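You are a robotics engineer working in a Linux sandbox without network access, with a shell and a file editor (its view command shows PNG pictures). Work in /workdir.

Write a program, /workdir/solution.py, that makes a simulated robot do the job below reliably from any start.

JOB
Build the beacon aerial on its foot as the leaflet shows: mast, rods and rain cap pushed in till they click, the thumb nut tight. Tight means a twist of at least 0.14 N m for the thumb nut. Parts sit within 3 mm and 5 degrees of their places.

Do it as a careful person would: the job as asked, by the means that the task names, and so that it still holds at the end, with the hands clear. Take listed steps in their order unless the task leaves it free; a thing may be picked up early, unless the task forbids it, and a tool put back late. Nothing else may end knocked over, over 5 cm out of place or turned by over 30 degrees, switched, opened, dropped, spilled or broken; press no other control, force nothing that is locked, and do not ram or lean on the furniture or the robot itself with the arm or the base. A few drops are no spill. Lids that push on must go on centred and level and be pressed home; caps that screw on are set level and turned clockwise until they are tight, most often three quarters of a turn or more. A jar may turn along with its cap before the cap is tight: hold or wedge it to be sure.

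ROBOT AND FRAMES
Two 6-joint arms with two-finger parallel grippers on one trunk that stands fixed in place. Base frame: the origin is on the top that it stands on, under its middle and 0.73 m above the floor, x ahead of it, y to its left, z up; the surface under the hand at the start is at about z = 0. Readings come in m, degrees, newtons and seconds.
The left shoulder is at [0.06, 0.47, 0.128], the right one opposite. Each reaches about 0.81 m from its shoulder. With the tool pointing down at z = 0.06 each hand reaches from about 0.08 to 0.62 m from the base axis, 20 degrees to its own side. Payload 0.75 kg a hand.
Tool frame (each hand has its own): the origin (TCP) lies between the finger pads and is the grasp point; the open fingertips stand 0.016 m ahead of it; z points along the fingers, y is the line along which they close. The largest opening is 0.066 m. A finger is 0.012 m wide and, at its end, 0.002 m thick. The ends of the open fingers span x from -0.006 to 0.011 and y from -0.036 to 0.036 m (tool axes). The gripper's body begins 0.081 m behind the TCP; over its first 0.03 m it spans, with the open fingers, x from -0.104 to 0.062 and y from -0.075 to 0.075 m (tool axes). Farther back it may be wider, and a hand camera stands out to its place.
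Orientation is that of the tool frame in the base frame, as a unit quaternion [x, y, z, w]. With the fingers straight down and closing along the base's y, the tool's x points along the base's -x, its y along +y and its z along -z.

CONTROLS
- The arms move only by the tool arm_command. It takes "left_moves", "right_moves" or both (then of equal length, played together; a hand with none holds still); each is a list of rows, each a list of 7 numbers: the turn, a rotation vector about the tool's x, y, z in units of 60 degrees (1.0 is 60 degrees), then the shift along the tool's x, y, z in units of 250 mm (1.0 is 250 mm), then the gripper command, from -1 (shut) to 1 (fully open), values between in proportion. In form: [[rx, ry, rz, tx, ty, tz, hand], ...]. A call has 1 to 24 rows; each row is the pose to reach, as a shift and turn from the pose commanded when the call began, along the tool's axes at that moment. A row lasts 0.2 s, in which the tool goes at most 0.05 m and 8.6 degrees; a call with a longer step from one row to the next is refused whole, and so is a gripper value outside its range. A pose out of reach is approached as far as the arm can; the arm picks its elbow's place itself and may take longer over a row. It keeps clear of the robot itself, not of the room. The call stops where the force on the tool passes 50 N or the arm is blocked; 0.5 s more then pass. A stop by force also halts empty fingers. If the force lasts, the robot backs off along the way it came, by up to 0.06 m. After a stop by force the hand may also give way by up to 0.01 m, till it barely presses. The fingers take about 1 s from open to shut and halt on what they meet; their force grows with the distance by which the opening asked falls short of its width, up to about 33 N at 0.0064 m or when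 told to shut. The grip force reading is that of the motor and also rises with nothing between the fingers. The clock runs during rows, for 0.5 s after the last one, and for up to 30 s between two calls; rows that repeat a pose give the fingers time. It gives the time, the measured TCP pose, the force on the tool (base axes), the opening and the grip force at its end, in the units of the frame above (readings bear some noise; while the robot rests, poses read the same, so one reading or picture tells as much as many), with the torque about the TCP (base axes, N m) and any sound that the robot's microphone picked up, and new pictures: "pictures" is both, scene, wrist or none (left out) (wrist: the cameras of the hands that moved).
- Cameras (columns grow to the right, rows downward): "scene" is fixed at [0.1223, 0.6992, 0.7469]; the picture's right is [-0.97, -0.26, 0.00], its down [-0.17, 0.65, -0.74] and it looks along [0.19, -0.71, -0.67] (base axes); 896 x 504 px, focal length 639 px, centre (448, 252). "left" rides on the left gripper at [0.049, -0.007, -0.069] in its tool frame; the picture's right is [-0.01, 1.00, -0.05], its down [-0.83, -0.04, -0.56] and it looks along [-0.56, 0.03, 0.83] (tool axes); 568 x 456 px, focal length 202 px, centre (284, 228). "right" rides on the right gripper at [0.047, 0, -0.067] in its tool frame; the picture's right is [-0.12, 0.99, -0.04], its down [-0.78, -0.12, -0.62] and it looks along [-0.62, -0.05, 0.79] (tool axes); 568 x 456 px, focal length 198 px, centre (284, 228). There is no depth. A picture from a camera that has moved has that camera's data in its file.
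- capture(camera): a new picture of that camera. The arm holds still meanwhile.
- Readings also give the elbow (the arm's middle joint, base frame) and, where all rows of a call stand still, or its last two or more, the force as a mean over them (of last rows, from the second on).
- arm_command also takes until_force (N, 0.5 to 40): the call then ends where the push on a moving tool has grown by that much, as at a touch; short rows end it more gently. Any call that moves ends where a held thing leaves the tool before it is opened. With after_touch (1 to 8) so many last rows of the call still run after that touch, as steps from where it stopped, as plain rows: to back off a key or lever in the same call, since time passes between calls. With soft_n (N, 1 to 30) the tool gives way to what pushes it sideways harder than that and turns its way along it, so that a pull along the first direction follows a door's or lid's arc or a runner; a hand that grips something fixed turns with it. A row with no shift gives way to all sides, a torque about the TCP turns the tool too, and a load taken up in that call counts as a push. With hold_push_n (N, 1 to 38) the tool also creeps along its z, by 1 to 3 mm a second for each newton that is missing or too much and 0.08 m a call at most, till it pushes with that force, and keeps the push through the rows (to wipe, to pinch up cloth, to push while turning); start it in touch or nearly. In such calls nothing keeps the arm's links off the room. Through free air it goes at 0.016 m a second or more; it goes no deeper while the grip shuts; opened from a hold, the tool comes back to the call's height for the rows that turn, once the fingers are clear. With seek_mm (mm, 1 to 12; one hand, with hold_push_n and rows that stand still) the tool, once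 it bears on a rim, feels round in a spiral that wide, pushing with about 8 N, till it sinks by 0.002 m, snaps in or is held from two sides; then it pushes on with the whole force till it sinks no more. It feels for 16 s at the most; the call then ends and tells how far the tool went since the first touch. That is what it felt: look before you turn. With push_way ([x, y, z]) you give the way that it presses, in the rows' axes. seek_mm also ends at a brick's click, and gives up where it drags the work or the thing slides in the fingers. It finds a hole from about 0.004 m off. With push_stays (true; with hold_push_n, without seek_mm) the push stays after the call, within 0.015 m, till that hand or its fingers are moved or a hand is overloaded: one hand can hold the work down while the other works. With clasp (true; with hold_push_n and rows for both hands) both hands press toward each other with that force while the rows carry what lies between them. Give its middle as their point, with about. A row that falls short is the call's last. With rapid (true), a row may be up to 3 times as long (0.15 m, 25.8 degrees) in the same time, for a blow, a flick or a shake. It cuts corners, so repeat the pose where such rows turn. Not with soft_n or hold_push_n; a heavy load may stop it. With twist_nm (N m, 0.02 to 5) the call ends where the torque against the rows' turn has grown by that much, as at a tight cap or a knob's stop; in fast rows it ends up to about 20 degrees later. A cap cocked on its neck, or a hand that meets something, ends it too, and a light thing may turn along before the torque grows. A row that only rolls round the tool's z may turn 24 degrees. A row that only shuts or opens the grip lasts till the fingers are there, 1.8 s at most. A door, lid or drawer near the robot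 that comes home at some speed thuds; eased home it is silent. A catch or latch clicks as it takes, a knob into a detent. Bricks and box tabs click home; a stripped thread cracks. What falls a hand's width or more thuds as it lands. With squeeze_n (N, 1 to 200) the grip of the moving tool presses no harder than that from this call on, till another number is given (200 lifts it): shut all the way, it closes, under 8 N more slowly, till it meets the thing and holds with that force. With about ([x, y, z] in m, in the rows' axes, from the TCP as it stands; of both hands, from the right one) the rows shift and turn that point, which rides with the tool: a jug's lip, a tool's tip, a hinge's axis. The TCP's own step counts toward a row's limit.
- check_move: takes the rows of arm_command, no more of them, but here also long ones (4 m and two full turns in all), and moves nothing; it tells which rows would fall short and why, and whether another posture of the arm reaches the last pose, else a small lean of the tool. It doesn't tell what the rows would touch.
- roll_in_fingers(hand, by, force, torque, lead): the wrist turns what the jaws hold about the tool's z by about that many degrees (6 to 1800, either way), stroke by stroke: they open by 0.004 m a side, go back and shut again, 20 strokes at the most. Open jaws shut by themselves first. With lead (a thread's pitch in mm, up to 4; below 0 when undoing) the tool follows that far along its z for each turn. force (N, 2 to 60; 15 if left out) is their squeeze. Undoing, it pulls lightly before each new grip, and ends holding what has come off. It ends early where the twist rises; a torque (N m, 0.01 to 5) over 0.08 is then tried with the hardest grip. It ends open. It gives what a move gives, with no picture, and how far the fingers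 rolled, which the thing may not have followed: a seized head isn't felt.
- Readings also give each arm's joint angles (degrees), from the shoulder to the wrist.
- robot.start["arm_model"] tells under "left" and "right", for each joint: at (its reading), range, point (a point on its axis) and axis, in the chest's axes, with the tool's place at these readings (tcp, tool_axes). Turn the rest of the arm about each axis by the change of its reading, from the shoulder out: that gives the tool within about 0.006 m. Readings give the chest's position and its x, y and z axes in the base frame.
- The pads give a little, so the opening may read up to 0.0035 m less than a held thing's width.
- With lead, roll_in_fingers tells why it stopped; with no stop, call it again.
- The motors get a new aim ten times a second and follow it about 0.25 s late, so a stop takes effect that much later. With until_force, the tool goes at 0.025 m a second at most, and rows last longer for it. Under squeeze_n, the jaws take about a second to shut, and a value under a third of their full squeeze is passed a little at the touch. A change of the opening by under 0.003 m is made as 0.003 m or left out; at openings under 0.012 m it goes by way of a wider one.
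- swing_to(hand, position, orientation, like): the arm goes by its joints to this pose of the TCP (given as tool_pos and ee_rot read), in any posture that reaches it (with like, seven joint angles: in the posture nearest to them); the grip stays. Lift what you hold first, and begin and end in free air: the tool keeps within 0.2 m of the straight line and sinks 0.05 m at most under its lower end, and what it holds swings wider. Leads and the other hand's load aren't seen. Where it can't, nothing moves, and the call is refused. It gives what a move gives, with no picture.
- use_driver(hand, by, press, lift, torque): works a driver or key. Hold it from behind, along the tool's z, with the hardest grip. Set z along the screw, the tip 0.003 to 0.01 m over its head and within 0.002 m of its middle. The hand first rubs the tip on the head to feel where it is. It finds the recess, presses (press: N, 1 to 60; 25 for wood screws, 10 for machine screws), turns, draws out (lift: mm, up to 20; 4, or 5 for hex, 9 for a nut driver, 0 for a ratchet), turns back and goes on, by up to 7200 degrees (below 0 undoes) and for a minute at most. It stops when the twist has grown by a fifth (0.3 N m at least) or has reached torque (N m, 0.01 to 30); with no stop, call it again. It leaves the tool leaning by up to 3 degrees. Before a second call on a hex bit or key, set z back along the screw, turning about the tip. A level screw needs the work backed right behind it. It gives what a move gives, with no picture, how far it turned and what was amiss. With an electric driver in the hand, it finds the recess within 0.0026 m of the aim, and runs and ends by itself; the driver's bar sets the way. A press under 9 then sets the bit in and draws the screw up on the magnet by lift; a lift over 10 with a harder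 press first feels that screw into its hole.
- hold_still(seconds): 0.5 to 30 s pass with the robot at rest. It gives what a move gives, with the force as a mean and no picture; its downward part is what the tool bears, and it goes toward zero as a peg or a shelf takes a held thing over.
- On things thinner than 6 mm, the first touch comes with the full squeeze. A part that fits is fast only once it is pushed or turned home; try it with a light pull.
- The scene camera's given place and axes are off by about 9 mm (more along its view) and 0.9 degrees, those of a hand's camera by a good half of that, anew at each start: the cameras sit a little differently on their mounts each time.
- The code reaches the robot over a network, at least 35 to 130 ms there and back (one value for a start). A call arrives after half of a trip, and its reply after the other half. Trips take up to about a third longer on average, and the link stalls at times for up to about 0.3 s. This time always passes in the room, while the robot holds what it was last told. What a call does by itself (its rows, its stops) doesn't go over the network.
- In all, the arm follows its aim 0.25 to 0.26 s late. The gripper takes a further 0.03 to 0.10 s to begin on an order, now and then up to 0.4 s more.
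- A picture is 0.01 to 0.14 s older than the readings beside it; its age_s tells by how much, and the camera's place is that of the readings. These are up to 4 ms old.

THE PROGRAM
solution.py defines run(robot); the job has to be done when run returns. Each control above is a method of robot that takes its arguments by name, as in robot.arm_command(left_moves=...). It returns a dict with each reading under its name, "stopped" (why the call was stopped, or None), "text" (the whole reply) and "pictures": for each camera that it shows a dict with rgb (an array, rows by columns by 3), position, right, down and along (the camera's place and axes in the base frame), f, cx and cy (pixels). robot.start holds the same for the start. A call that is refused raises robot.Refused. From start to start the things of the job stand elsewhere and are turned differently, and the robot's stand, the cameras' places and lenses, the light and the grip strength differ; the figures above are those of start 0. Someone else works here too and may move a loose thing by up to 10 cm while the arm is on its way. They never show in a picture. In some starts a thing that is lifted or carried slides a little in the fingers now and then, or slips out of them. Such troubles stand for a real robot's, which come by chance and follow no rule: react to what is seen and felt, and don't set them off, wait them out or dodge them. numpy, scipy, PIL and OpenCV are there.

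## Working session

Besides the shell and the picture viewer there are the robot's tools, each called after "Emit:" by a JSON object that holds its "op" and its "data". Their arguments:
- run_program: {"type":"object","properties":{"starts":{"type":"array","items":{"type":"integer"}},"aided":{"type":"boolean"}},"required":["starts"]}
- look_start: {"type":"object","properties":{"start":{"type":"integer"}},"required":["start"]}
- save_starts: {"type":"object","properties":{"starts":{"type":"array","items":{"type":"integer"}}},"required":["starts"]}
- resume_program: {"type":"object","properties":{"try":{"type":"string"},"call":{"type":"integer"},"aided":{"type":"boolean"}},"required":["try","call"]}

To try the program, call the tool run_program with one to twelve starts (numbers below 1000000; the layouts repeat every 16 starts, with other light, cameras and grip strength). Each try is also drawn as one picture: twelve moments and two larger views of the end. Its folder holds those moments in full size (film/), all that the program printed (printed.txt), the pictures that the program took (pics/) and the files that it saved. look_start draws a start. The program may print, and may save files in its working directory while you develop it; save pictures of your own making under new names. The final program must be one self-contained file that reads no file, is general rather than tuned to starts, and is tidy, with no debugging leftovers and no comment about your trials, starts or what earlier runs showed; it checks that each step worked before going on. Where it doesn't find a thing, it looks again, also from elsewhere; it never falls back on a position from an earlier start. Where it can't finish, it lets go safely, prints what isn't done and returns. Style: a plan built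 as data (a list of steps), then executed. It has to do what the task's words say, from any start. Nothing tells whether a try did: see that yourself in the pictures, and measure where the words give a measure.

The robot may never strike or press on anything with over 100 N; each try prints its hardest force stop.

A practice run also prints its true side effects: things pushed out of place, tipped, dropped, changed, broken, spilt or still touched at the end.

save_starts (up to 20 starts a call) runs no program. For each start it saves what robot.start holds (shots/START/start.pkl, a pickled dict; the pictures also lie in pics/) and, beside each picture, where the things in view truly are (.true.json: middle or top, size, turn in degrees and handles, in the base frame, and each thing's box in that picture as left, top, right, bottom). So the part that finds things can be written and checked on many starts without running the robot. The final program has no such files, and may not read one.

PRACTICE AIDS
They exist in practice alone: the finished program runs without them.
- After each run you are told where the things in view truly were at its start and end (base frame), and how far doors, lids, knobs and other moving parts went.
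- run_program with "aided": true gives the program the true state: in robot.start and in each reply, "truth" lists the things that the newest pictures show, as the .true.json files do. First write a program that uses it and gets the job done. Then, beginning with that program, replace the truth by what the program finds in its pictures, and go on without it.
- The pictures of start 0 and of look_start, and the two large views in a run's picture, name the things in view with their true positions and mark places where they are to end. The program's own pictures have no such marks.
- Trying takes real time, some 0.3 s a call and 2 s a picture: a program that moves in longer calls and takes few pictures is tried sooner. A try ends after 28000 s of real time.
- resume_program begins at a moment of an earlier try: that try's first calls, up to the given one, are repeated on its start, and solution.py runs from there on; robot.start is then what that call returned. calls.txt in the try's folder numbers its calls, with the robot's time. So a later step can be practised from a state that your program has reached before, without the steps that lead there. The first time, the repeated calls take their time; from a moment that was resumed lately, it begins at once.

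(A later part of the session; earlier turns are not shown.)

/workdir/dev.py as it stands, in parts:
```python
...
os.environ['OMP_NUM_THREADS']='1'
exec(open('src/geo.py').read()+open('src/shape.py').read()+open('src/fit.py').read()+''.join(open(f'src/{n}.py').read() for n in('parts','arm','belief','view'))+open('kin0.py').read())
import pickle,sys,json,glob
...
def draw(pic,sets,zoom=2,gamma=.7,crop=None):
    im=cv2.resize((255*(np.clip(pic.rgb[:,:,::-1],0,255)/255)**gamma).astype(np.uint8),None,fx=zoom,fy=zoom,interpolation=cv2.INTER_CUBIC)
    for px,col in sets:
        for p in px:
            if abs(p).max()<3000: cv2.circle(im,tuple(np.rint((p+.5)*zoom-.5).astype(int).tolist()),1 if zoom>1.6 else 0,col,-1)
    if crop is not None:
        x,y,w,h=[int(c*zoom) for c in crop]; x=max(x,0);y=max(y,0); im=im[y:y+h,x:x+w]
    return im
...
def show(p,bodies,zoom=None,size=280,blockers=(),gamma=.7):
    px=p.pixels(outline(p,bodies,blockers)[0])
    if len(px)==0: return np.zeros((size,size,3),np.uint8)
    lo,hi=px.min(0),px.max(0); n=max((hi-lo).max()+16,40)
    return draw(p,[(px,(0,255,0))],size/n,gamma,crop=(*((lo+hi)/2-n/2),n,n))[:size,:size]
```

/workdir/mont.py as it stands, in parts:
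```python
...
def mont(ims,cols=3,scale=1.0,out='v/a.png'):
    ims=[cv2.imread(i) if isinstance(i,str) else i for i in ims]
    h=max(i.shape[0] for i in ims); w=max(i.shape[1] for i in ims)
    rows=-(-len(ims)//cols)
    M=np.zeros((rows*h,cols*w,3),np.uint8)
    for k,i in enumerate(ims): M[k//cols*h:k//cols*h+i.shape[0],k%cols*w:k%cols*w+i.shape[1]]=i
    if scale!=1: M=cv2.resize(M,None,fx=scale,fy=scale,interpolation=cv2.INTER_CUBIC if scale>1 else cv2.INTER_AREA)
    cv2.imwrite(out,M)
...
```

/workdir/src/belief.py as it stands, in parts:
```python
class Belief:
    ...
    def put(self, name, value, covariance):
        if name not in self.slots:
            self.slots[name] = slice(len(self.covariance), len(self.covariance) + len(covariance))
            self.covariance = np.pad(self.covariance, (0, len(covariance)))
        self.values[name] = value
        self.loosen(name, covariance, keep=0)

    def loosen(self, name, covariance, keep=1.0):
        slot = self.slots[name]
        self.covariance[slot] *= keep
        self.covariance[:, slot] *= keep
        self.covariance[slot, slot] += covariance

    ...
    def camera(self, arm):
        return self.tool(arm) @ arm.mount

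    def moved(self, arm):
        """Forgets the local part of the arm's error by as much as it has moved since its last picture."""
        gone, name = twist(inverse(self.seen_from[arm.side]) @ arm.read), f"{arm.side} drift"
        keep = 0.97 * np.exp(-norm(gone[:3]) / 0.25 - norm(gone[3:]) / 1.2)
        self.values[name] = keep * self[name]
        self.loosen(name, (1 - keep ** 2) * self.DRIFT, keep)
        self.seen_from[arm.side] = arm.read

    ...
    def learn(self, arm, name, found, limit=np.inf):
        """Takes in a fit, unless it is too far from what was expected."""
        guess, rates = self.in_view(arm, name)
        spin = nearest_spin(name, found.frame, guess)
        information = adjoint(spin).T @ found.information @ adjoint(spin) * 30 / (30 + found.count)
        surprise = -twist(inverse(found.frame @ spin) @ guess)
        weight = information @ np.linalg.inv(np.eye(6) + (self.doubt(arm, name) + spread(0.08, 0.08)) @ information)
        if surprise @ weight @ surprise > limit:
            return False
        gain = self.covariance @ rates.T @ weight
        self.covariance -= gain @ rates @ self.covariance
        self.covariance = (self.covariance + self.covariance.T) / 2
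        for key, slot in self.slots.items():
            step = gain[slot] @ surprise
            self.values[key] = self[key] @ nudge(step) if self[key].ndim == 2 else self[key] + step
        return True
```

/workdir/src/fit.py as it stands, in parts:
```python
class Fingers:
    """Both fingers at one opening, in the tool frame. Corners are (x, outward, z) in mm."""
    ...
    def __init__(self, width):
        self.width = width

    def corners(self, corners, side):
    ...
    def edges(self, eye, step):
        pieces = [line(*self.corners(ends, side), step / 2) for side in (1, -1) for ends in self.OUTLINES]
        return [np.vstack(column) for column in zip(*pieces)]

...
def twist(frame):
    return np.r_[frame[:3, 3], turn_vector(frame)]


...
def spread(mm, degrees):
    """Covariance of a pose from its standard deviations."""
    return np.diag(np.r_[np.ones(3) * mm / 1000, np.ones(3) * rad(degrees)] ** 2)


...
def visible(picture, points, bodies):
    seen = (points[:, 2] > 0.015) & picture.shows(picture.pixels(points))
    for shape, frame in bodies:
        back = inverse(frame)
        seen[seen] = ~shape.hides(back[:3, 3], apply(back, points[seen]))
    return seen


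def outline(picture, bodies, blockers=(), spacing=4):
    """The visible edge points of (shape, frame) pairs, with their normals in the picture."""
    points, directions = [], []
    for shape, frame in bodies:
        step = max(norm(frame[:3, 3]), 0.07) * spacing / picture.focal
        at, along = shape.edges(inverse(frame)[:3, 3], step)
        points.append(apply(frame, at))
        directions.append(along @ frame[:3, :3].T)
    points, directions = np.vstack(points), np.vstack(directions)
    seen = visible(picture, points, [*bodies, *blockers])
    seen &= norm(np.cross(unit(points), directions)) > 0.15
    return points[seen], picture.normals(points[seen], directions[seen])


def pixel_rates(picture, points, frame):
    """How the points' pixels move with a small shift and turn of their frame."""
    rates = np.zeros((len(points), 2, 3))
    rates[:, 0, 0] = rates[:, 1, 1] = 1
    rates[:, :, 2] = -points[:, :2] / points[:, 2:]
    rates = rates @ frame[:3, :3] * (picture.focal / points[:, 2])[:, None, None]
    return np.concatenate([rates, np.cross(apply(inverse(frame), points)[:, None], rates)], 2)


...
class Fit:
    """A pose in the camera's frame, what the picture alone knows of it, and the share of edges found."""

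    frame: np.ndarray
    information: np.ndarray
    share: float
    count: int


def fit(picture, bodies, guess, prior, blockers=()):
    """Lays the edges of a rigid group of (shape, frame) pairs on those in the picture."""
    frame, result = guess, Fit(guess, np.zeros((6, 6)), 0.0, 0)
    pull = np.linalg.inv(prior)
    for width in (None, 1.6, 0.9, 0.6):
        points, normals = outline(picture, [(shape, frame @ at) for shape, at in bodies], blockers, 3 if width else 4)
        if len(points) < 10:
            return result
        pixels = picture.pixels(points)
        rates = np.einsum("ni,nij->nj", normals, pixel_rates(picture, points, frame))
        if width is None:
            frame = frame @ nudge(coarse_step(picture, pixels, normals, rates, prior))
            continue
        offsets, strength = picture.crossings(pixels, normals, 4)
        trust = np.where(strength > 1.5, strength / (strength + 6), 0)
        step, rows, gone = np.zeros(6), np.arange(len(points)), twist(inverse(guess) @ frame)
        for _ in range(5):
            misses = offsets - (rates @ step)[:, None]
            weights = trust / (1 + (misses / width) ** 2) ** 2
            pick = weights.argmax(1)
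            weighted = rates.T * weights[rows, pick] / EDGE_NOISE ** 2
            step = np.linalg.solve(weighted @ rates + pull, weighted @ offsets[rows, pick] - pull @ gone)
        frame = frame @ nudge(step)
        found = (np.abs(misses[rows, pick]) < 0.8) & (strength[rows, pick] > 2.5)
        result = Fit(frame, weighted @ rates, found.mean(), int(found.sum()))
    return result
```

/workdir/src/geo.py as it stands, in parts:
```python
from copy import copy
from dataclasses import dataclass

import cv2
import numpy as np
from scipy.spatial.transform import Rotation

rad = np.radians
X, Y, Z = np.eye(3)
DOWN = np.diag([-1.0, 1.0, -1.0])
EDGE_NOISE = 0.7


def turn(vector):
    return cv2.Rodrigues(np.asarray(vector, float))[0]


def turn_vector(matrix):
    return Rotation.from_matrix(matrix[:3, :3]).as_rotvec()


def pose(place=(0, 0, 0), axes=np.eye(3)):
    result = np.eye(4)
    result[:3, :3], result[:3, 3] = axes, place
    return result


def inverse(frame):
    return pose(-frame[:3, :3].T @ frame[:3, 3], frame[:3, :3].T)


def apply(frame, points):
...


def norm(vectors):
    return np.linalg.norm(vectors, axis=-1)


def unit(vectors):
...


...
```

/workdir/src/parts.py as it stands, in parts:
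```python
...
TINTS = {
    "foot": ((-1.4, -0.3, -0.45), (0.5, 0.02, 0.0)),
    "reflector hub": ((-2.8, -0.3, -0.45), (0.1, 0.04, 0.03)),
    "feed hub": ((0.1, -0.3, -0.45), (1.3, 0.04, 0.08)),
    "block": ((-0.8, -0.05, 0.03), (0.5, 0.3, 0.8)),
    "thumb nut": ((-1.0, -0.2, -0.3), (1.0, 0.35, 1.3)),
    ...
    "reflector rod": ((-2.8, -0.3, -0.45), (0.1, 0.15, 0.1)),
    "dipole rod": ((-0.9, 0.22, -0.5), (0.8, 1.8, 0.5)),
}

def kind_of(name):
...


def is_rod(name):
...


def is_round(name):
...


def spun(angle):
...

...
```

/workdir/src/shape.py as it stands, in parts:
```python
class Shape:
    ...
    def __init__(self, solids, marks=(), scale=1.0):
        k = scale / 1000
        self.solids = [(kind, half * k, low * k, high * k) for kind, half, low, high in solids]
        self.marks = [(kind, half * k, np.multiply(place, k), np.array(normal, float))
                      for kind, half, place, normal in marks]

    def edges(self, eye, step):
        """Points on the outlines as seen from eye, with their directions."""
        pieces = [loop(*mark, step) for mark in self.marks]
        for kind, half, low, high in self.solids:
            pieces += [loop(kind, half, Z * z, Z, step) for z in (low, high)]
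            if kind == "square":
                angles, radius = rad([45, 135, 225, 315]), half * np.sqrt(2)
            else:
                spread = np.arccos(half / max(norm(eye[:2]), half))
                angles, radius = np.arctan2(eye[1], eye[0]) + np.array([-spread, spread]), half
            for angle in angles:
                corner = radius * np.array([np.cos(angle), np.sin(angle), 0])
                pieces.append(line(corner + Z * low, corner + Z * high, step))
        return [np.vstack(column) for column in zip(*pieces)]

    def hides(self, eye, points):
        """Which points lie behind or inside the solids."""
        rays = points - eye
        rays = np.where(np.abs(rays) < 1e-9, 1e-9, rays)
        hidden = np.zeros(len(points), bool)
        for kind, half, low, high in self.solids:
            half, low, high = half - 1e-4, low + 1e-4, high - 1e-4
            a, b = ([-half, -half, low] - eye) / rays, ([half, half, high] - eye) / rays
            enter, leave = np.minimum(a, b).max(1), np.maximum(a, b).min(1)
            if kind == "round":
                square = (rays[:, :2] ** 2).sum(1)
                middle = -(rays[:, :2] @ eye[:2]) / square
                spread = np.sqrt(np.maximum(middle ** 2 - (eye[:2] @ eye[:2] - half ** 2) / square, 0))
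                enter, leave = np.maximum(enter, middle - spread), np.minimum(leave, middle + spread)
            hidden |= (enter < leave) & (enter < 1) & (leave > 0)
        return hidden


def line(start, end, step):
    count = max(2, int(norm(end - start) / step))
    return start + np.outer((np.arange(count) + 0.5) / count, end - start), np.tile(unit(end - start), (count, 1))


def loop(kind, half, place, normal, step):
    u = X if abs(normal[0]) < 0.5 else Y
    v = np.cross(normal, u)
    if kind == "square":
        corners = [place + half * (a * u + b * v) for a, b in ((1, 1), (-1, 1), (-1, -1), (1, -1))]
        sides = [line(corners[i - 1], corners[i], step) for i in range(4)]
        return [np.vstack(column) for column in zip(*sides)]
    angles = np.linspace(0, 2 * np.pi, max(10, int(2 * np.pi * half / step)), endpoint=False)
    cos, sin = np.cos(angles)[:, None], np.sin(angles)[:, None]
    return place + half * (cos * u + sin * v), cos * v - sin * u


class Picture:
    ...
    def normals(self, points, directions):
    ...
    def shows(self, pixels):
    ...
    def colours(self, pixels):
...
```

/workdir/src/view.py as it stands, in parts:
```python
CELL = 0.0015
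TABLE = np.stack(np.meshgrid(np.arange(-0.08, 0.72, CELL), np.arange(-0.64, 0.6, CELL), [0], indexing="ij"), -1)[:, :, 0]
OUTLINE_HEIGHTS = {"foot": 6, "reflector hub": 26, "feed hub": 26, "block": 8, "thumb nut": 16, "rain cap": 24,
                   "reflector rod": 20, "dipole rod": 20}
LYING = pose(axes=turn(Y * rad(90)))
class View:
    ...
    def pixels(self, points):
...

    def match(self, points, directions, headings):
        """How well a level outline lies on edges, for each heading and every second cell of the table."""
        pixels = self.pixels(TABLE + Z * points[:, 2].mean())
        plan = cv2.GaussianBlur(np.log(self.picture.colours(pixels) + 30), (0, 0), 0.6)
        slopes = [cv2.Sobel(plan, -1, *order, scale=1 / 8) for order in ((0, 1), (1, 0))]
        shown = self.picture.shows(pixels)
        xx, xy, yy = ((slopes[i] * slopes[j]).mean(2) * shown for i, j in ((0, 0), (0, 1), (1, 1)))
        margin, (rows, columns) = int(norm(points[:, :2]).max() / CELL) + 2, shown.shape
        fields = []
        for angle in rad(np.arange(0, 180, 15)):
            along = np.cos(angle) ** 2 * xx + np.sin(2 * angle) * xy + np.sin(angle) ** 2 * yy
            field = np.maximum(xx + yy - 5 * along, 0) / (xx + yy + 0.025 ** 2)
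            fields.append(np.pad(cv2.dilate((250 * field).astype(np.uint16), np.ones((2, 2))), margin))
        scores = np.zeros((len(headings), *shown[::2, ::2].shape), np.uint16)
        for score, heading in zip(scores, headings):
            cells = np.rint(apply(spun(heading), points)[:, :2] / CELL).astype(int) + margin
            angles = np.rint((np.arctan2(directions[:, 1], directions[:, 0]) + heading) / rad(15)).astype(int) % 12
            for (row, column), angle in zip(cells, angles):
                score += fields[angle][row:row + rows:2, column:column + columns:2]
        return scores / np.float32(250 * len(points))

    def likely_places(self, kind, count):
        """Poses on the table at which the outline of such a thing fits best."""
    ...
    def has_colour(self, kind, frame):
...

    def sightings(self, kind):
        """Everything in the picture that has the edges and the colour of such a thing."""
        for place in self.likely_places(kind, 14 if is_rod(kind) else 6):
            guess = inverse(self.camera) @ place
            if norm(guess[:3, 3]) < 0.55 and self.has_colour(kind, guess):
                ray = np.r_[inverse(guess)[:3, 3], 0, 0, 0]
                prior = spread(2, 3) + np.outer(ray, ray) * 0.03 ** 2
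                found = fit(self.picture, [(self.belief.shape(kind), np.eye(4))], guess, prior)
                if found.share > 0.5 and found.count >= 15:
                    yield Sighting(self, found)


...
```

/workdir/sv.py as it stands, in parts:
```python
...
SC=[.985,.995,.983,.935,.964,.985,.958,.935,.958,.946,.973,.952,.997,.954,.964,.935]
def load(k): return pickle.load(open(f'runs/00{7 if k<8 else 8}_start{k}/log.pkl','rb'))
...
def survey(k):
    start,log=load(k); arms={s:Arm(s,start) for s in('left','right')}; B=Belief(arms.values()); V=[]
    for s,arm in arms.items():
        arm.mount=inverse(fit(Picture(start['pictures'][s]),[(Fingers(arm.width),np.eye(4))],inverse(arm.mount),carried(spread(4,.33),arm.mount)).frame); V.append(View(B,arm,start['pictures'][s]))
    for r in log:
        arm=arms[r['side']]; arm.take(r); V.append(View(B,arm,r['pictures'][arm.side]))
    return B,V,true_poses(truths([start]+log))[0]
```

View /workdir/v/a.png

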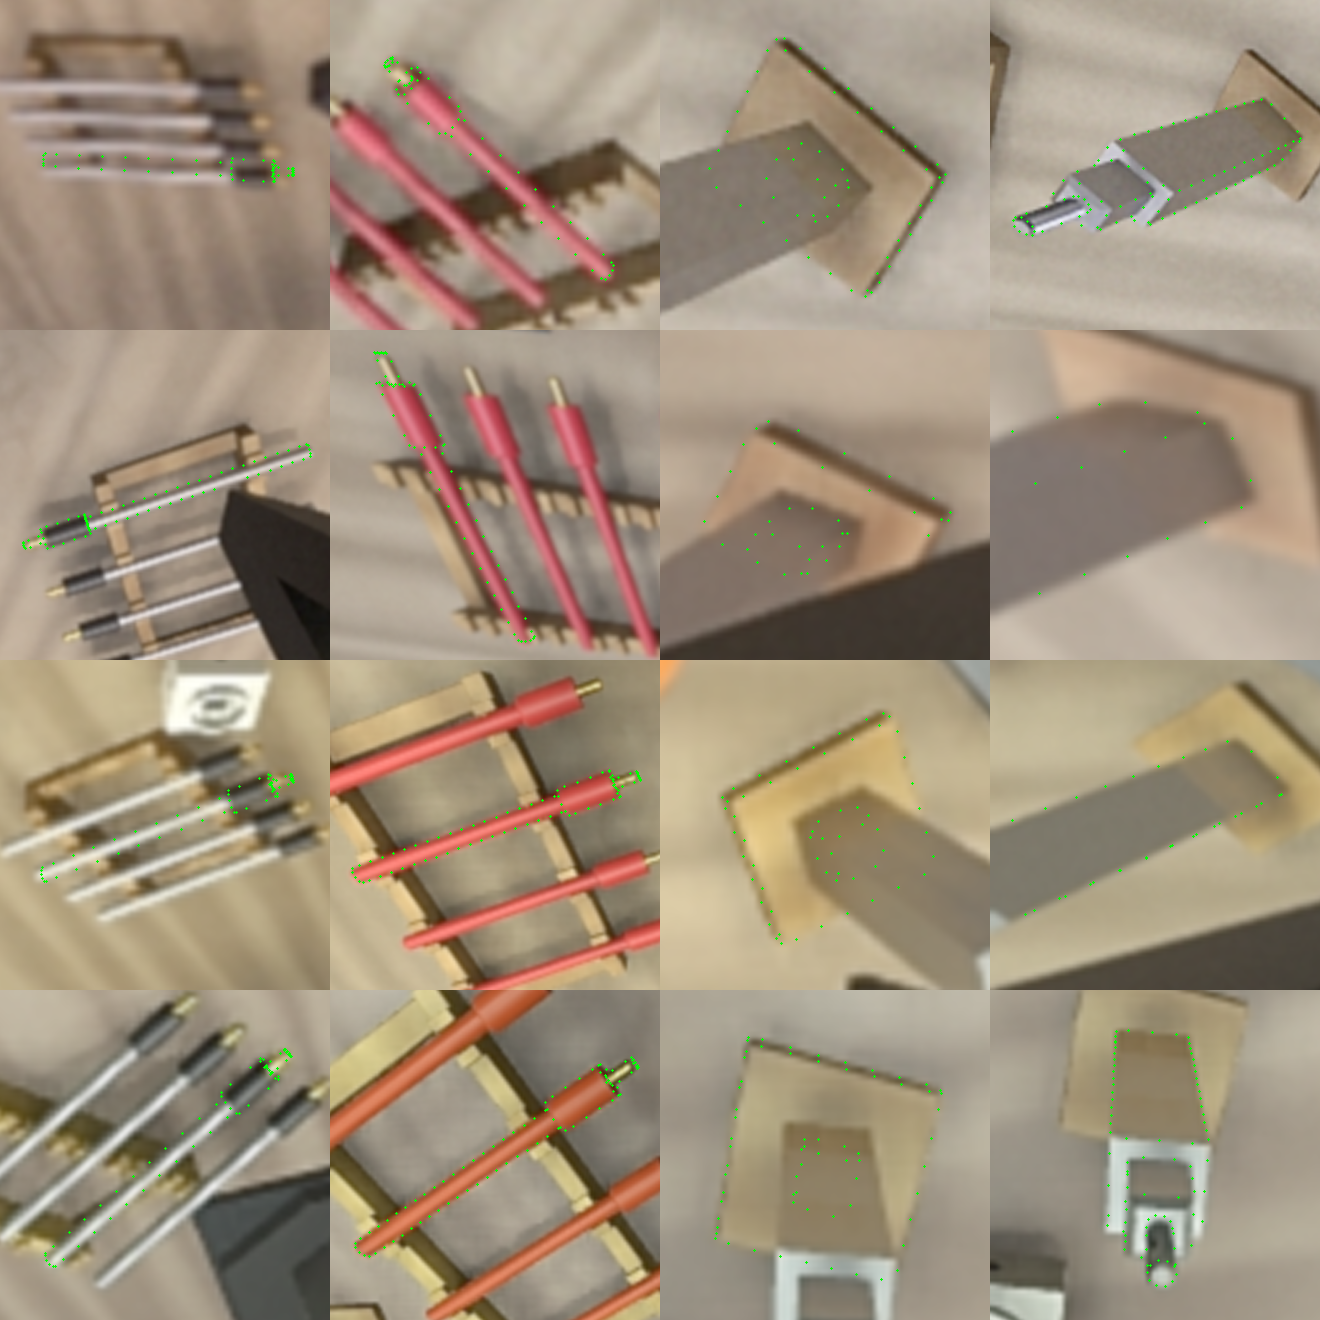

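```bash
cd /workdir && python3 - <<'E'
s=open('src/shape.py').read()
s=s.replace("pieces.append(line(corner + Z * low, corner + Z * high, step))","pieces.append(line(corner + Z * low, corner + Z * high, step * max(1, (high - low) / (10 * half))))")
s=s.replace('''        return hidden

''','''        return hidden

    def distance(self, points):
        """How far the points lie outside the solids."""
        flat = {"square": np.abs(points[:, :2]).max(1), "round": norm(points[:, :2])}
        return np.min([np.maximum(flat[kind] - half, np.maximum(low - points[:, 2], points[:, 2] - high))
                       for kind, half, low, high in self.solids], 0)

''')
open('src/shape.py','w').write(s)
s=open('src/view.py').read()
i=s.index('    def sightings(')
s=s[:i]+'''    def sight(self, kind, place, prior):
        """Fits such a thing near a place; nothing if the place is out of view."""
        guess, shape = inverse(self.camera) @ place, self.belief.shape(kind)
        corners = apply(guess, shape.edges(X, 0.01)[0])
        if norm(guess[:3, 3]) < 0.52 and visible(self.picture, corners, []).mean() > 0.7:
            return Sighting(self, fit(self.picture, shape, guess, prior))
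        return None

    def sightings(self, kind):
        """Everything in the picture that has the edges and the colour of such a thing."""
        base = "block" if kind == "mast" else kind
        places = (place for place in self.likely_places(base, 40 if is_rod(kind) else 10)
                  if self.has_colour(base, inverse(self.camera) @ place))
        for place in islice(places, 10 if is_rod(kind) else 3):
            place = pose(Z * REST_HEIGHTS.get(kind, 0) * self.belief.mm) @ place
            sighting = self.sight(kind, place, self.range_doubt(place) + spread(0, Z * 4))
            if sighting and sighting.fit.share > 0.5:
                yield sighting

    def range_doubt(self, place):
        """Covariance of a pose that has been seen from here alone."""
        ray = np.r_[apply(inverse(place), self.camera[:3, 3]), 0, 0, 0]
        return spread(2, 3) + np.outer(ray, ray) * 0.025 ** 2


@dataclass
class Sighting:
    view: View
    fit: Fit

    @property
    def place(self):
        return self.view.camera @ self.fit.frame


def support(sightings):
    return sum(max(sighting.fit.share - 0.55, -0.1) for sighting in sightings)


def same_spot(kind, place, other):
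    if is_rod(kind):
        middle = apply(inverse(other) @ place, 0.08 * Z)
        return norm(middle[:2]) < 0.02 and abs(middle[2] - 0.08) < 0.15
    return norm(place[:3, 3] - other[:3, 3]) < 0.03


def find(kind, views, taken=()):
    """Yields, best first, the sightings of each such thing that the views agree on, apart from those at taken places."""
    leads, groups, taken = [], [], list(taken)
    for lead in sorted((s for view in views for s in view.sightings(kind)), key=lambda s: -s.fit.share):
        if len(leads) < (16 if is_rod(kind) else 4) and all(norm(lead.place[:3, 3] - p[:3, 3]) > 0.012 for p in leads):
            leads.append(lead.place)
            group = (view.sight(kind, lead.place, lead.view.range_doubt(lead.place)) for view in views)
            groups.append(sorted(filter(None, group), key=lambda s: -s.fit.share))
    for group in sorted(groups, key=support, reverse=True):
        if support(group) > 0.15 and not any(same_spot(kind, group[0].place, place) for place in taken):
            taken.append(group[0].place)
            yield [sighting for sighting in group if sighting.fit.share > 0.55]
'''
s=s.replace("LYING =","REST_HEIGHTS = {\"mast\": 8}\nLYING =")
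open('src/view.py','w').write(s)
s=open('src/geo.py').read().replace("import dataclass\n","import dataclass\nfrom itertools import islice, product\n")
open('src/geo.py','w').write(s)
s=open('src/fit.py').read()
a=s.index('def outline(');b=s.index('def pixel_rates')
s=s[:a]+'''def outline(picture, shape, frame, blockers=(), spacing=4):
    """The visible edge points of a shape, with their normals in the picture. Blockers are (shape, frame) pairs."""
    points, directions = shape.edges(inverse(frame)[:3, 3], max(norm(frame[:3, 3]), 0.07) * spacing / picture.focal)
    points, directions = apply(frame, points), directions @ frame[:3, :3].T
    seen = visible(picture, points, [(shape, frame), *blockers]) & (norm(np.cross(unit(points), directions)) > 0.15)
    return points[seen], picture.normals(points[seen], directions[seen])


'''+s[b:]
s=s.replace("def fit(picture, bodies,","def fit(picture, shape,").replace("Lays the edges of a rigid group of (shape, frame) pairs on","Lays the edges of a shape on").replace("outline(picture, [(shape, frame @ at) for shape, at in bodies], blockers","outline(picture, shape, frame, blockers")
open('src/fit.py','w').write(s)
s=open('src/belief.py').read()
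s=s.replace('''    def loosen(''','''    def adopt(self, name, sightings):
        """Starts afresh on a loose thing from its sightings, the best of them first."""
        place = sightings[0].place
        if is_rod(name):
            self.put(name, place, spread(10, 6))
        else:
            level = pose([*place[:2, 3], REST_HEIGHTS.get(name, 0) * self.mm]) @ spun(np.arctan2(place[1, 0], place[0, 0]))
            self.put(name, level, spread([30, 30, 0.2], [1.5, 1.5, 10] if name == "mast" else [0.1, 0.1, 10]))
        for sighting in sightings:
            self.moved(sighting.view.arm)
            self.learn(sighting.view.arm, name, sighting.fit, 30)

    def loosen(''')
s=s.replace("surprise = -twist(inverse(found.frame @ spin) @ guess)","""seen = pose(found.frame[:3, 3] * self["size"] / found.size, found.frame[:3, :3]) @ spin
        surprise = -twist(inverse(seen) @ guess)""")
open('src/belief.py','w').write(s)
s=open('src/fit.py').read()
s=s.replace("    count: int\n","    count: int\n    size: float\n").replace("0.0, 0)","0.0, 0, shape.scale)").replace("int(found.sum()))","int(found.sum()), shape.scale)").replace("        self.width = width\n","        self.width, self.scale = width, 1.0\n")
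open('src/fit.py','w').write(s)
s=open('src/shape.py').read().replace("        k = scale / 1000\n","        self.scale, k = scale, scale / 1000\n");open('src/shape.py','w').write(s)
s=open('sv.py').read().replace("[(Fingers(arm.width),np.eye(4))]","Fingers(arm.width)");open('sv.py','w').write(s)
s=open('dev.py').read().replace("px=p.pixels(outline(p,bodies,blockers)[0])","px=np.vstack([p.pixels(outline(p,*b,[*bodies,*blockers])[0]) for b in bodies])");open('dev.py','w').write(s)
E
cat > an17.py <<'E'
exec(open('sv.py').read())
import time
for k in map(int,sys.argv[1:]):
    B,V,P=survey(k); t0=time.time()
    B.adopt('foot',sorted([s for v in V for s in v.sightings('foot') if s.fit.share>.68],key=lambda s:-s.fit.share))
    print(k,'s %.3f/%.3f'%(B['size'][0],SC[k]),end=' ')
    for kind in ['reflector hub','feed hub','rain cap','thumb nut','mast','reflector rod','dipole rod']:
        o=[]
        for i,g in enumerate(list(find(kind,V))):
            if i<(4 if is_rod(kind) else 1):
                name=kind+(f' {i}' if is_rod(kind) else ''); B.adopt(name,g); e=min(norm(P[n][:3,3]-B[name][:3,3]) for n in P if kind_of(n)==kind); o.append('%.1f/%.0f'%(support(g),e*1e3))
            else: o.append('(%.1f)'%support(g)); break
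        print('|',kind[:2]+kind[-3],*o,end=' ')
    print('s %.3f %.0fs'%(B['size'][0],time.time()-t0),flush=True); pickle.dump(B.__dict__,open(f'v/B{k}.pkl','wb'))
E
python3 an17.py 0 1 2 3 4 5 6 7 > o1 & python3 an17.py 8 9 10 11 12 13 14 15 > o2; wait; cat o1 o2
```

```text
0 s 0.982/0.985 | reh 1.6/4 | feh 0.7/2 | rac 1.9/2 | thn 3.7/4 | maa 1.4/4 | rer 1.3/5 1.3/5 1.1/5 0.7/5 | dir 1.4/3 1.3/3 1.2/3 1.0/3 s 0.981 20s
1 s 0.985/0.995 | reh 1.2/5 | feh 1.1/8 | rac 2.1/9 | thn 0.8/8 | maa 0.8/7 | rer 0.7/10 0.6/11 0.5/12 | dir 0.6/8 0.4/8 0.3/8 0.3/661 (0.3) s 0.986 18s
2 s 0.978/0.983 | reh 0.8/5 | feh 1.5/3 | rac 1.6/5 | thn 1.1/6 (0.6) | maa 1.8/6 | rer 1.6/5 1.5/5 1.4/5 1.3/4 | dir 1.2/8 1.2/8 0.9/9 0.2/150 s 0.976 17s
3 s 0.936/0.935 | reh 1.2/3 (0.7) | feh 1.2/2 | rac 1.6/4 | thn 1.6/3 | maa 1.3/4 | rer 1.3/5 1.1/7 1.0/5 0.9/5 | dir s 0.934 17s
4 s 0.964/0.964 | reh 1.9/1 (0.6) | feh 1.6/3 | rac 2.1/2 | thn 3.0/2 (0.3) | maa 1.6/1 | rer 1.2/1 1.0/6 1.0/3 0.8/1 (0.5) | dir 1.2/4 1.2/2 0.5/52 0.5/142 (0.5) s 0.958 18s
5 s 0.983/0.985 | reh 1.4/2 | feh 0.7/8 | rac 2.4/4 | thn 2.0/3 | maa 1.5/3 | rer 0.6/51 0.3/7 | dir 1.0/7 0.9/6 0.3/143 s 0.985 17s
6 s 0.957/0.958 | reh 3.2/3 (0.3) | feh 1.6/4 | rac 2.0/2 | thn 1.5/3 (0.5) | maa 1.3/4 | rer 1.1/3 0.9/3 0.8/3 0.7/3 (0.3) | dir 0.6/6 s 0.956 17s
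7 s 0.942/0.935 | reh 2.0/5 (0.3) | feh 1.3/4 | rac 2.1/4 | thn 2.4/4 (0.3) | maa 0.6/4 | rer 0.8/5 0.9/4 0.5/4 | dir 1.0/4 0.9/4 0.4/9 s 0.935 16s
8 s 0.954/0.958 | reh 1.2/1 (0.2) | feh 1.1/1 | rac 2.7/5 | thn 0.4/3 | maa 1.0/3 | rer 1.4/6 1.2/8 1.1/25 1.2/6 (1.0) | dir 0.3/150 s 0.948 18s
9 s 0.952/0.946 | reh 1.0/2 (0.5) | feh 1.2/2 | rac 1.9/4 | thn 2.3/2 | maa | rer 1.3/5 1.2/4 1.0/6 1.0/4 | dir s 0.942 17s
10 s 0.972/0.973 | reh 0.8/3 (0.6) | feh 1.2/2 | rac 1.7/2 | thn 0.8/4 (0.2) | maa 1.6/2 | rer 1.3/3 1.2/4 1.2/4 1.0/3 | dir 1.3/2 0.5/142 0.4/55 s 0.973 18s
11 s 0.951/0.952 | reh 2.0/7 (0.4) | feh 2.7/7 | rac 1.0/5 | thn 2.5/5 (1.1) | maa 1.0/5 | rer 1.4/7 1.4/7 1.3/6 1.1/9 (0.4) | dir 0.7/4 0.7/5 0.6/6 s 0.946 17s
12 s 0.994/0.997 | reh 2.5/4 (0.5) | feh 2.2/2 | rac 1.7/5 | thn 3.2/4 | maa | rer 0.8/3 0.7/4 0.6/4 0.5/4 | dir 1.3/7 0.4/157 s 0.991 17s
13 s 0.956/0.954 | reh 2.1/3 (0.3) | feh 2.2/3 | rac 1.8/4 | thn 1.2/2 | maa 0.9/3 | rer 0.6/3 0.6/3 0.5/3 0.5/51 | dir s 0.954 16s
14 s 0.959/0.964 | reh 3.3/6 (0.6) | feh 1.1/5 | rac 2.4/5 | thn 2.2/6 (0.3) | maa 1.3/3 | rer 0.4/9 0.3/402 0.2/594 | dir 1.6/4 1.4/4 1.3/4 s 0.962 17s
15 s 0.937/0.935 | reh 2.0/2 | feh 1.3/1 | rac 1.2/1 | thn 2.9/1 (0.3) | maa 0.9/2 | rer 1.4/2 1.2/1 1.1/2 1.0/1 | dir 1.6/1 1.6/2 1.3/3 0.5/62 s 0.932 17s
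```

```bash
cd /workdir && cat > an19.py <<'E'
exec(open('sv.py').read())
ims=[]
for k,kind,vi in ((3,'dipole rod',11),(9,'dipole rod',11),(13,'dipole rod',10),(5,'reflector rod',6),(12,'block',3),(9,'block',7)):
    B,V,P=survey(k); B.__dict__.update(pickle.load(open(f'v/B{k}.pkl','rb'))); v=V[vi]; sets=[]
    for i,pl in enumerate(v.likely_places(kind,8)):
        g=inverse(v.camera)@pl; sets.append((v.picture.pixels(outline(v.picture,B.shape(kind),g,spacing=2)[0]),(0,255,0) if v.has_colour(kind,g) else (255,0,0)))
    ims.append(draw(v.picture,sets,1.3,crop=(0,0,568,260)))
mont(ims,2)
E
rm v/a.png; python3 an19.py
```

```text
(no output)
```

View /workdir/v/a.png

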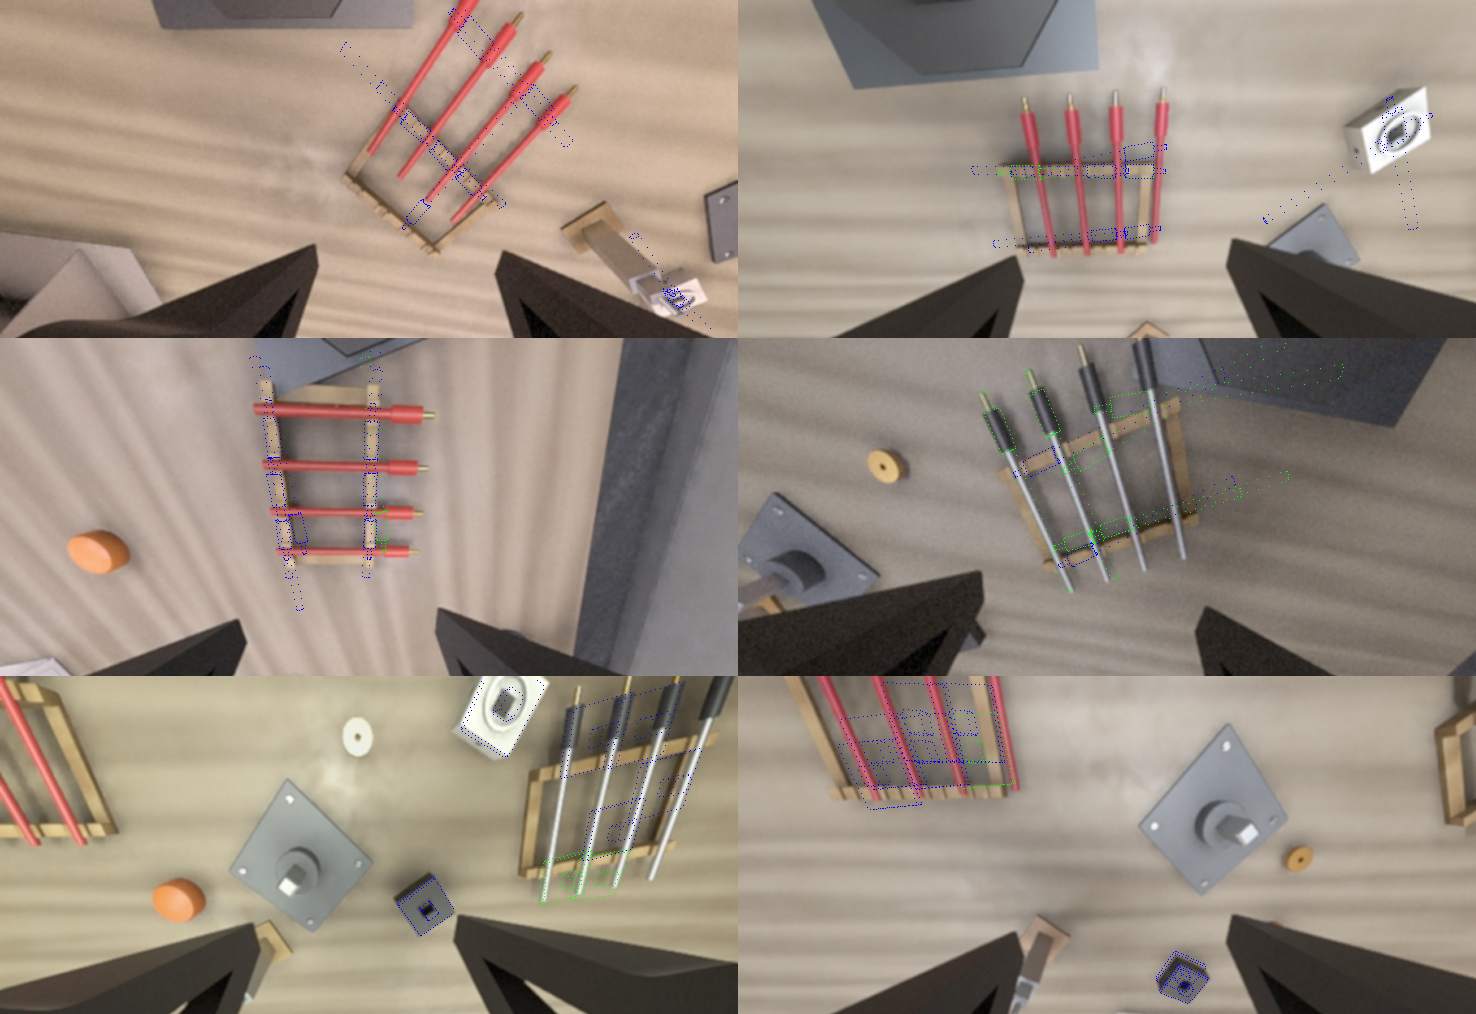

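```bash
cd /workdir && sed -i 's/max(10, int(2 \* np.pi \* half \/ step))/max(4, int(2 * np.pi * half \/ step))/' src/shape.py && python3 - <<'E'
s=open('src/parts.py').read()
s=s.replace('''    "block": ((-0.8, -0.05, 0.03), (0.5, 0.3, 0.8)),''','''    "mast": ((-1.2, -0.3, -0.4), (1.0, 0.15, 0.3)),''')
s=s.replace('''    "dipole rod": ((-0.9, 0.22, -0.5), (0.8, 1.8, 0.5)),''','''    "dipole rod": ((-0.9, 0.22, -0.5), (0.8, 1.8, 0.5)),
    "leaflet": ((-0.7, -0.3, -0.45), (1.0, 0.0, -0.02)),''')
open('src/parts.py','w').write(s)
s=open('src/view.py').read()
a=s.index('    def match(');b=s.index('    def range_doubt')
s=s[:a]+'''    def tinted(self, kind, pixels):
        """Which pixels have a colour that such a thing may have."""
        red, green, blue = np.moveaxis(np.log((self.picture.colours(pixels) + 4) / (self.wood + 4)), -1, 0)
        tints = np.maximum(red, blue), red - green, green - blue
        return np.all([(least < tint) & (tint < most) for tint, least, most in zip(tints, *TINTS[kind])], 0)

    def match(self, kind, points, directions, inside, headings):
        """How well a level outline and the colour inside it fit, for each heading and every second cell of the table."""
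        pixels = self.pixels(TABLE + Z * np.median(points[:, 2]))
        shown = self.picture.shows(pixels)
        plan = cv2.GaussianBlur(np.log(self.picture.colours(pixels) + 30), (0, 0), 0.6)
        slopes = [cv2.Sobel(plan, -1, *order, scale=1 / 8) for order in ((0, 1), (1, 0))]
        xx, xy, yy = ((slopes[i] * slopes[j]).mean(2) * shown for i, j in ((0, 0), (0, 1), (1, 1)))
        fields = []
        for angle in rad(np.arange(0, 180, 15)):
            along = np.cos(angle) ** 2 * xx + np.sin(2 * angle) * xy + np.sin(angle) ** 2 * yy
            fields.append(np.maximum(xx + yy - 5 * along, 0) / (xx + yy + 0.03 ** 2))
        margin, (rows, columns) = int(norm(points[:, :2]).max() / CELL) + 2, shown.shape
        fields = [np.pad((250 * field).astype(np.uint16), margin) for field in (*fields, self.tinted(kind, pixels) & shown)]

        def mean_under(spots, layers):
            cells = np.rint(spots[:, :2] / CELL).astype(int) + margin
            return sum(fields[layer][row:row + rows:2, column:column + columns:2]
                       for (row, column), layer in zip(cells, layers)) / np.float32(250 * len(cells))

        slants = np.arctan2(directions[:, 1], directions[:, 0])
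        return np.array([mean_under(apply(spun(heading), points), np.rint((slants + heading) / rad(15)).astype(int) % 12)
                         * mean_under(apply(spun(heading), inside), [12] * len(inside)) for heading in headings])

    def likely_places(self, kind):
        """The poses on the table at which such a thing fits best."""
        shape = self.belief.shape(kind)
        rest = pose(Z * REST_HEIGHTS.get(kind, 0) * self.belief.mm) @ (LYING if is_rod(kind) else np.eye(4))
        eye, inside = apply(inverse(rest), 20 * Z), apply(rest, shape.inside())
        points, directions = shape.edges(eye, 0.012 if kind == "foot" else 0.0035)
        keep = ~shape.hides(eye, points)
        points, directions = apply(rest, points), directions @ rest[:3, :3].T
        keep &= (np.abs(points[:, 2] - inside[:, 2].max() - 0.002) < 0.0075) & (np.abs(directions[:, 2]) < 0.8) & (points[:, 0] < 0.09)
        headings = rad(np.arange(0, 360, 5) if is_rod(kind) else [0] if is_round(kind) else np.arange(0, 90, 6))
        scores = self.match(kind, points[keep], directions[keep], inside, headings)
        best = scores.max(0)
        while best.max() > 0.22:
            row, column = np.unravel_index(best.argmax(), best.shape)
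            yield pose(TABLE[2 * row, 2 * column]) @ spun(headings[scores[:, row, column].argmax()]) @ rest
            cv2.circle(best, (int(column), int(row)), 6, 0, -1)

    def sight(self, kind, place, prior):
        """Fits such a thing near a place; nothing if the place is out of view."""
        guess, shape = inverse(self.camera) @ place, self.belief.shape(kind)
        if norm(guess[:3, 3]) > 0.52 or visible(self.picture, apply(guess, shape.edges(X, 0.005)[0]), []).mean() < 0.7:
            return None
        found = fit(self.picture, shape, guess, prior)
        found.share *= self.tinted(kind, self.picture.pixels(apply(found.frame, shape.inside()))).mean() > 0.6
        return Sighting(self, found)

    def sightings(self, kind):
        """Everything in the picture that has the edges and the colour of such a thing."""
        for place in islice(self.likely_places(kind), 10 if is_rod(kind) or kind == "mast" else 3):
            sighting = self.sight(kind, place, self.range_doubt(place))
            if sighting and sighting.fit.share > 0.5:
                yield sighting

'''+s[b:]
a=s.index('OUTLINE_HEIGHTS');b=s.index('LYING =')
s=s[:a]+'REST_HEIGHTS = {"mast": 8, "reflector rod": 20, "dipole rod": 20}\n'+s[b:]
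open('src/view.py','w').write(s)
s=open('src/shape.py').read()
s=s.replace('''    def distance(''','''    def inside(self):
        """A ring of points just inside the top of the widest solid."""
        kind, half, _, high = max(self.solids, key=lambda solid: solid[1])
        return loop(kind, 0.75 * half, Z * (high - 0.003), Z, half / 2)[0]

    def distance(''')
open('src/shape.py','w').write(s)
E
python3 an17.py 0 1 2 3 4 5 6 7 > o1 & python3 an17.py 8 9 10 11 12 13 14 15 > o2; wait; cat o1 o2
```

```text
0 s 0.984/0.985 | reh 1.6/4 (0.4) | feh 0.7/1 | rac 2.3/2 | thn 3.7/3 | maa 1.3/3 | rer 1.3/4 1.1/5 1.0/5 0.6/5 | dir 1.6/1 1.5/1 1.4/2 1.0/2 s 0.985 21s
1 s 0.982/0.995 | reh 1.2/6 | feh 1.1/9 | rac 2.2/8 | thn 1.2/8 | maa 0.5/9 | rer 0.8/12 0.7/11 0.7/11 0.7/12 | dir 0.7/9 0.6/8 0.3/9 s 0.983 20s
2 s 0.979/0.983 | reh 0.8/6 | feh 1.5/3 | rac 1.9/5 | thn 1.0/6 (0.8) | maa 1.9/6 | rer 1.7/6 1.5/6 1.2/6 1.0/6 | dir 1.4/8 1.3/9 1.2/11 1.0/9 s 0.976 21s
3 s 0.940/0.935 | reh 1.2/4 (0.4) | feh 1.3/2 | rac 1.6/5 | thn 1.3/4 (0.6) | maa 1.6/4 | rer 1.2/5 1.2/4 1.0/5 0.8/5 | dir 1.0/3 0.8/4 0.7/3 0.4/4 s 0.933 21s
4 s 0.964/0.964 | reh 2.0/1 | feh 1.5/3 | rac 2.2/2 | thn 2.8/2 | maa 1.8/1 | rer 1.2/2 1.0/2 0.9/2 0.8/1 | dir 1.6/2 1.5/3 1.3/3 1.3/3 s 0.961 21s
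5 s 0.980/0.985 | reh 1.5/2 | feh 0.6/8 | rac 2.6/4 | thn 1.8/3 (0.6) | maa 1.5/3 | rer 0.6/5 0.4/6 | dir 1.2/6 1.1/7 1.1/7 0.6/6 s 0.977 20s
6 s 0.957/0.958 | reh 3.2/3 | feh 1.6/4 | rac 1.8/3 | thn 1.5/3 (0.5) | maa 1.4/4 | rer 1.1/3 0.8/4 0.6/3 0.6/5 | dir 0.8/3 0.6/5 0.4/132 0.2/41 s 0.956 21s
7 s 0.942/0.935 | reh 2.0/5 | feh 1.3/4 | rac 1.7/4 | thn 2.2/4 (0.6) | maa 0.6/4 | rer 1.1/3 0.8/3 0.7/3 0.5/4 | dir 1.0/3 0.8/3 0.6/3 0.4/8 s 0.935 21s
8 s 0.953/0.958 | reh 1.1/1 (0.4) | feh 1.1/3 | rac 2.2/4 | thn 0.4/3 | maa 1.1/4 | rer 1.6/3 1.4/4 1.1/5 0.8/5 (0.4) | dir 0.5/2 0.2/143 0.2/3 s 0.952 21s
9 s 0.951/0.946 | reh 1.0/2 (0.5) | feh 1.3/2 | rac 1.4/3 | thn 2.0/2 | maa 0.3/4 | rer 1.2/3 1.2/3 1.1/2 1.2/3 | dir 0.9/6 0.8/5 0.7/7 0.6/6 s 0.944 20s
10 s 0.972/0.973 | reh 0.8/3 | feh 1.1/2 | rac 1.5/2 | thn 0.8/3 | maa 1.7/2 | rer 1.6/4 1.4/4 0.8/4 0.7/5 | dir 1.6/3 1.5/3 0.9/3 0.7/3 s 0.970 21s
11 s 0.950/0.952 | reh 2.0/6 | feh 2.9/6 | rac 1.0/5 | thn 2.5/5 (1.0) | maa 1.1/4 | rer 1.5/7 1.4/7 1.1/9 1.1/8 | dir 1.0/4 0.9/5 0.8/3 0.7/5 s 0.943 20s
12 s 0.992/0.997 | reh 2.5/5 | feh 2.0/3 | rac 1.8/7 | thn 3.3/5 | maa | rer 0.9/3 0.8/4 0.8/4 0.6/53 (0.2) | dir 1.4/5 1.4/6 1.3/6 s 0.994 22s
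13 s 0.954/0.954 | reh 1.9/3 | feh 2.2/3 | rac 1.2/4 | thn 0.9/2 | maa 1.2/3 | rer 0.7/1 0.6/50 0.4/50 0.2/1 | dir 0.5/6 0.5/5 0.2/11 s 0.953 19s
14 s 0.963/0.964 | reh 3.3/5 | feh 0.9/4 | rac 2.5/4 | thn 2.0/5 (0.4) | maa 1.3/3 | rer 0.4/6 0.3/6 | dir 0.9/4 0.5/11 s 0.964 22s
15 s 0.939/0.935 | reh 2.0/2 (0.2) | feh 1.6/1 | rac 1.3/0 | thn 2.6/1 (0.7) | maa 1.3/2 | rer 1.2/3 1.1/0 1.0/1 0.7/1 | dir 1.9/1 1.7/2 1.7/1 1.3/2 s 0.932 21s
```

```bash
cd /workdir && cat > an19.py <<'E'
exec(open('sv.py').read())
ims=[]
for k,kind,vi in ((14,'dipole rod',11),(12,'dipole rod',10),(13,'reflector rod',6),(5,'reflector rod',4),(14,'reflector rod',4),(12,'mast',8),(12,'mast',4),(6,'dipole rod',10)):
    B,V,P=survey(k); B.__dict__.update(pickle.load(open(f'v/B{k}.pkl','rb'))); v=V[vi]; sets=[]; o=[]
    for pl in islice(v.likely_places(kind),10):
        s=v.sight(kind,pl,v.range_doubt(pl)); g=s.fit.frame if s else inverse(v.camera)@pl; e=min(norm(P[n][:2,3]-pl[:2,3]) for n in P if kind_of(n)==kind); o.append('%.0f:%.2f'%(e*1e3,s.fit.share if s else -1))
        if e<.02 or s and s.fit.share>.55: sets.append((v.picture.pixels(outline(v.picture,B.shape(kind),g,spacing=2)[0]),(0,255,0) if e<.02 else (255,0,0)))
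    print(k,kind,*o); ims.append(draw(v.picture,sets,1.3,crop=(0,0 if kind!='mast' else 100,568,260)))
mont(ims,2)
E
rm v/a.png; python3 an19.py
```

```text
14 dipole rod 51:0.57 105:0.59 126:0.59 105:0.39 53:0.00 144:0.75 54:0.47 103:0.50 71:0.48 4:0.00
12 dipole rod 86:0.37 110:0.56 158:0.52 120:0.38 54:0.47 9:0.80 10:0.76 64:0.00 44:0.53 76:0.53
13 reflector rod 1:0.73 2:0.69 2:0.68 3:0.73 287:0.49 243:0.39 111:0.00 54:0.62 51:0.43 52:0.58
5 reflector rod 134:0.36 74:0.34 3:0.67 5:0.57 2:0.62 3:0.66 117:0.45 112:0.35 65:0.58 101:0.00
14 reflector rod 23:0.48 7:0.58 86:0.59 109:0.39 7:0.55 9:0.56 105:0.49 45:0.62 66:0.57 149:0.54
12 mast 302:0.33 148:0.30 279:0.29 285:0.33 312:0.39 334:0.26 209:0.00 354:0.26 263:0.29 262:0.32
12 mast 358:0.38 396:0.29 407:0.26 390:0.34 328:0.24 381:0.29 235:0.18 321:0.41 95:-1.00 370:0.36
6 dipole rod 125:0.43 114:0.56 146:0.54 4:0.98 60:0.50 2:0.79 137:0.49 41:0.55 20:0.60 22:0.61
```

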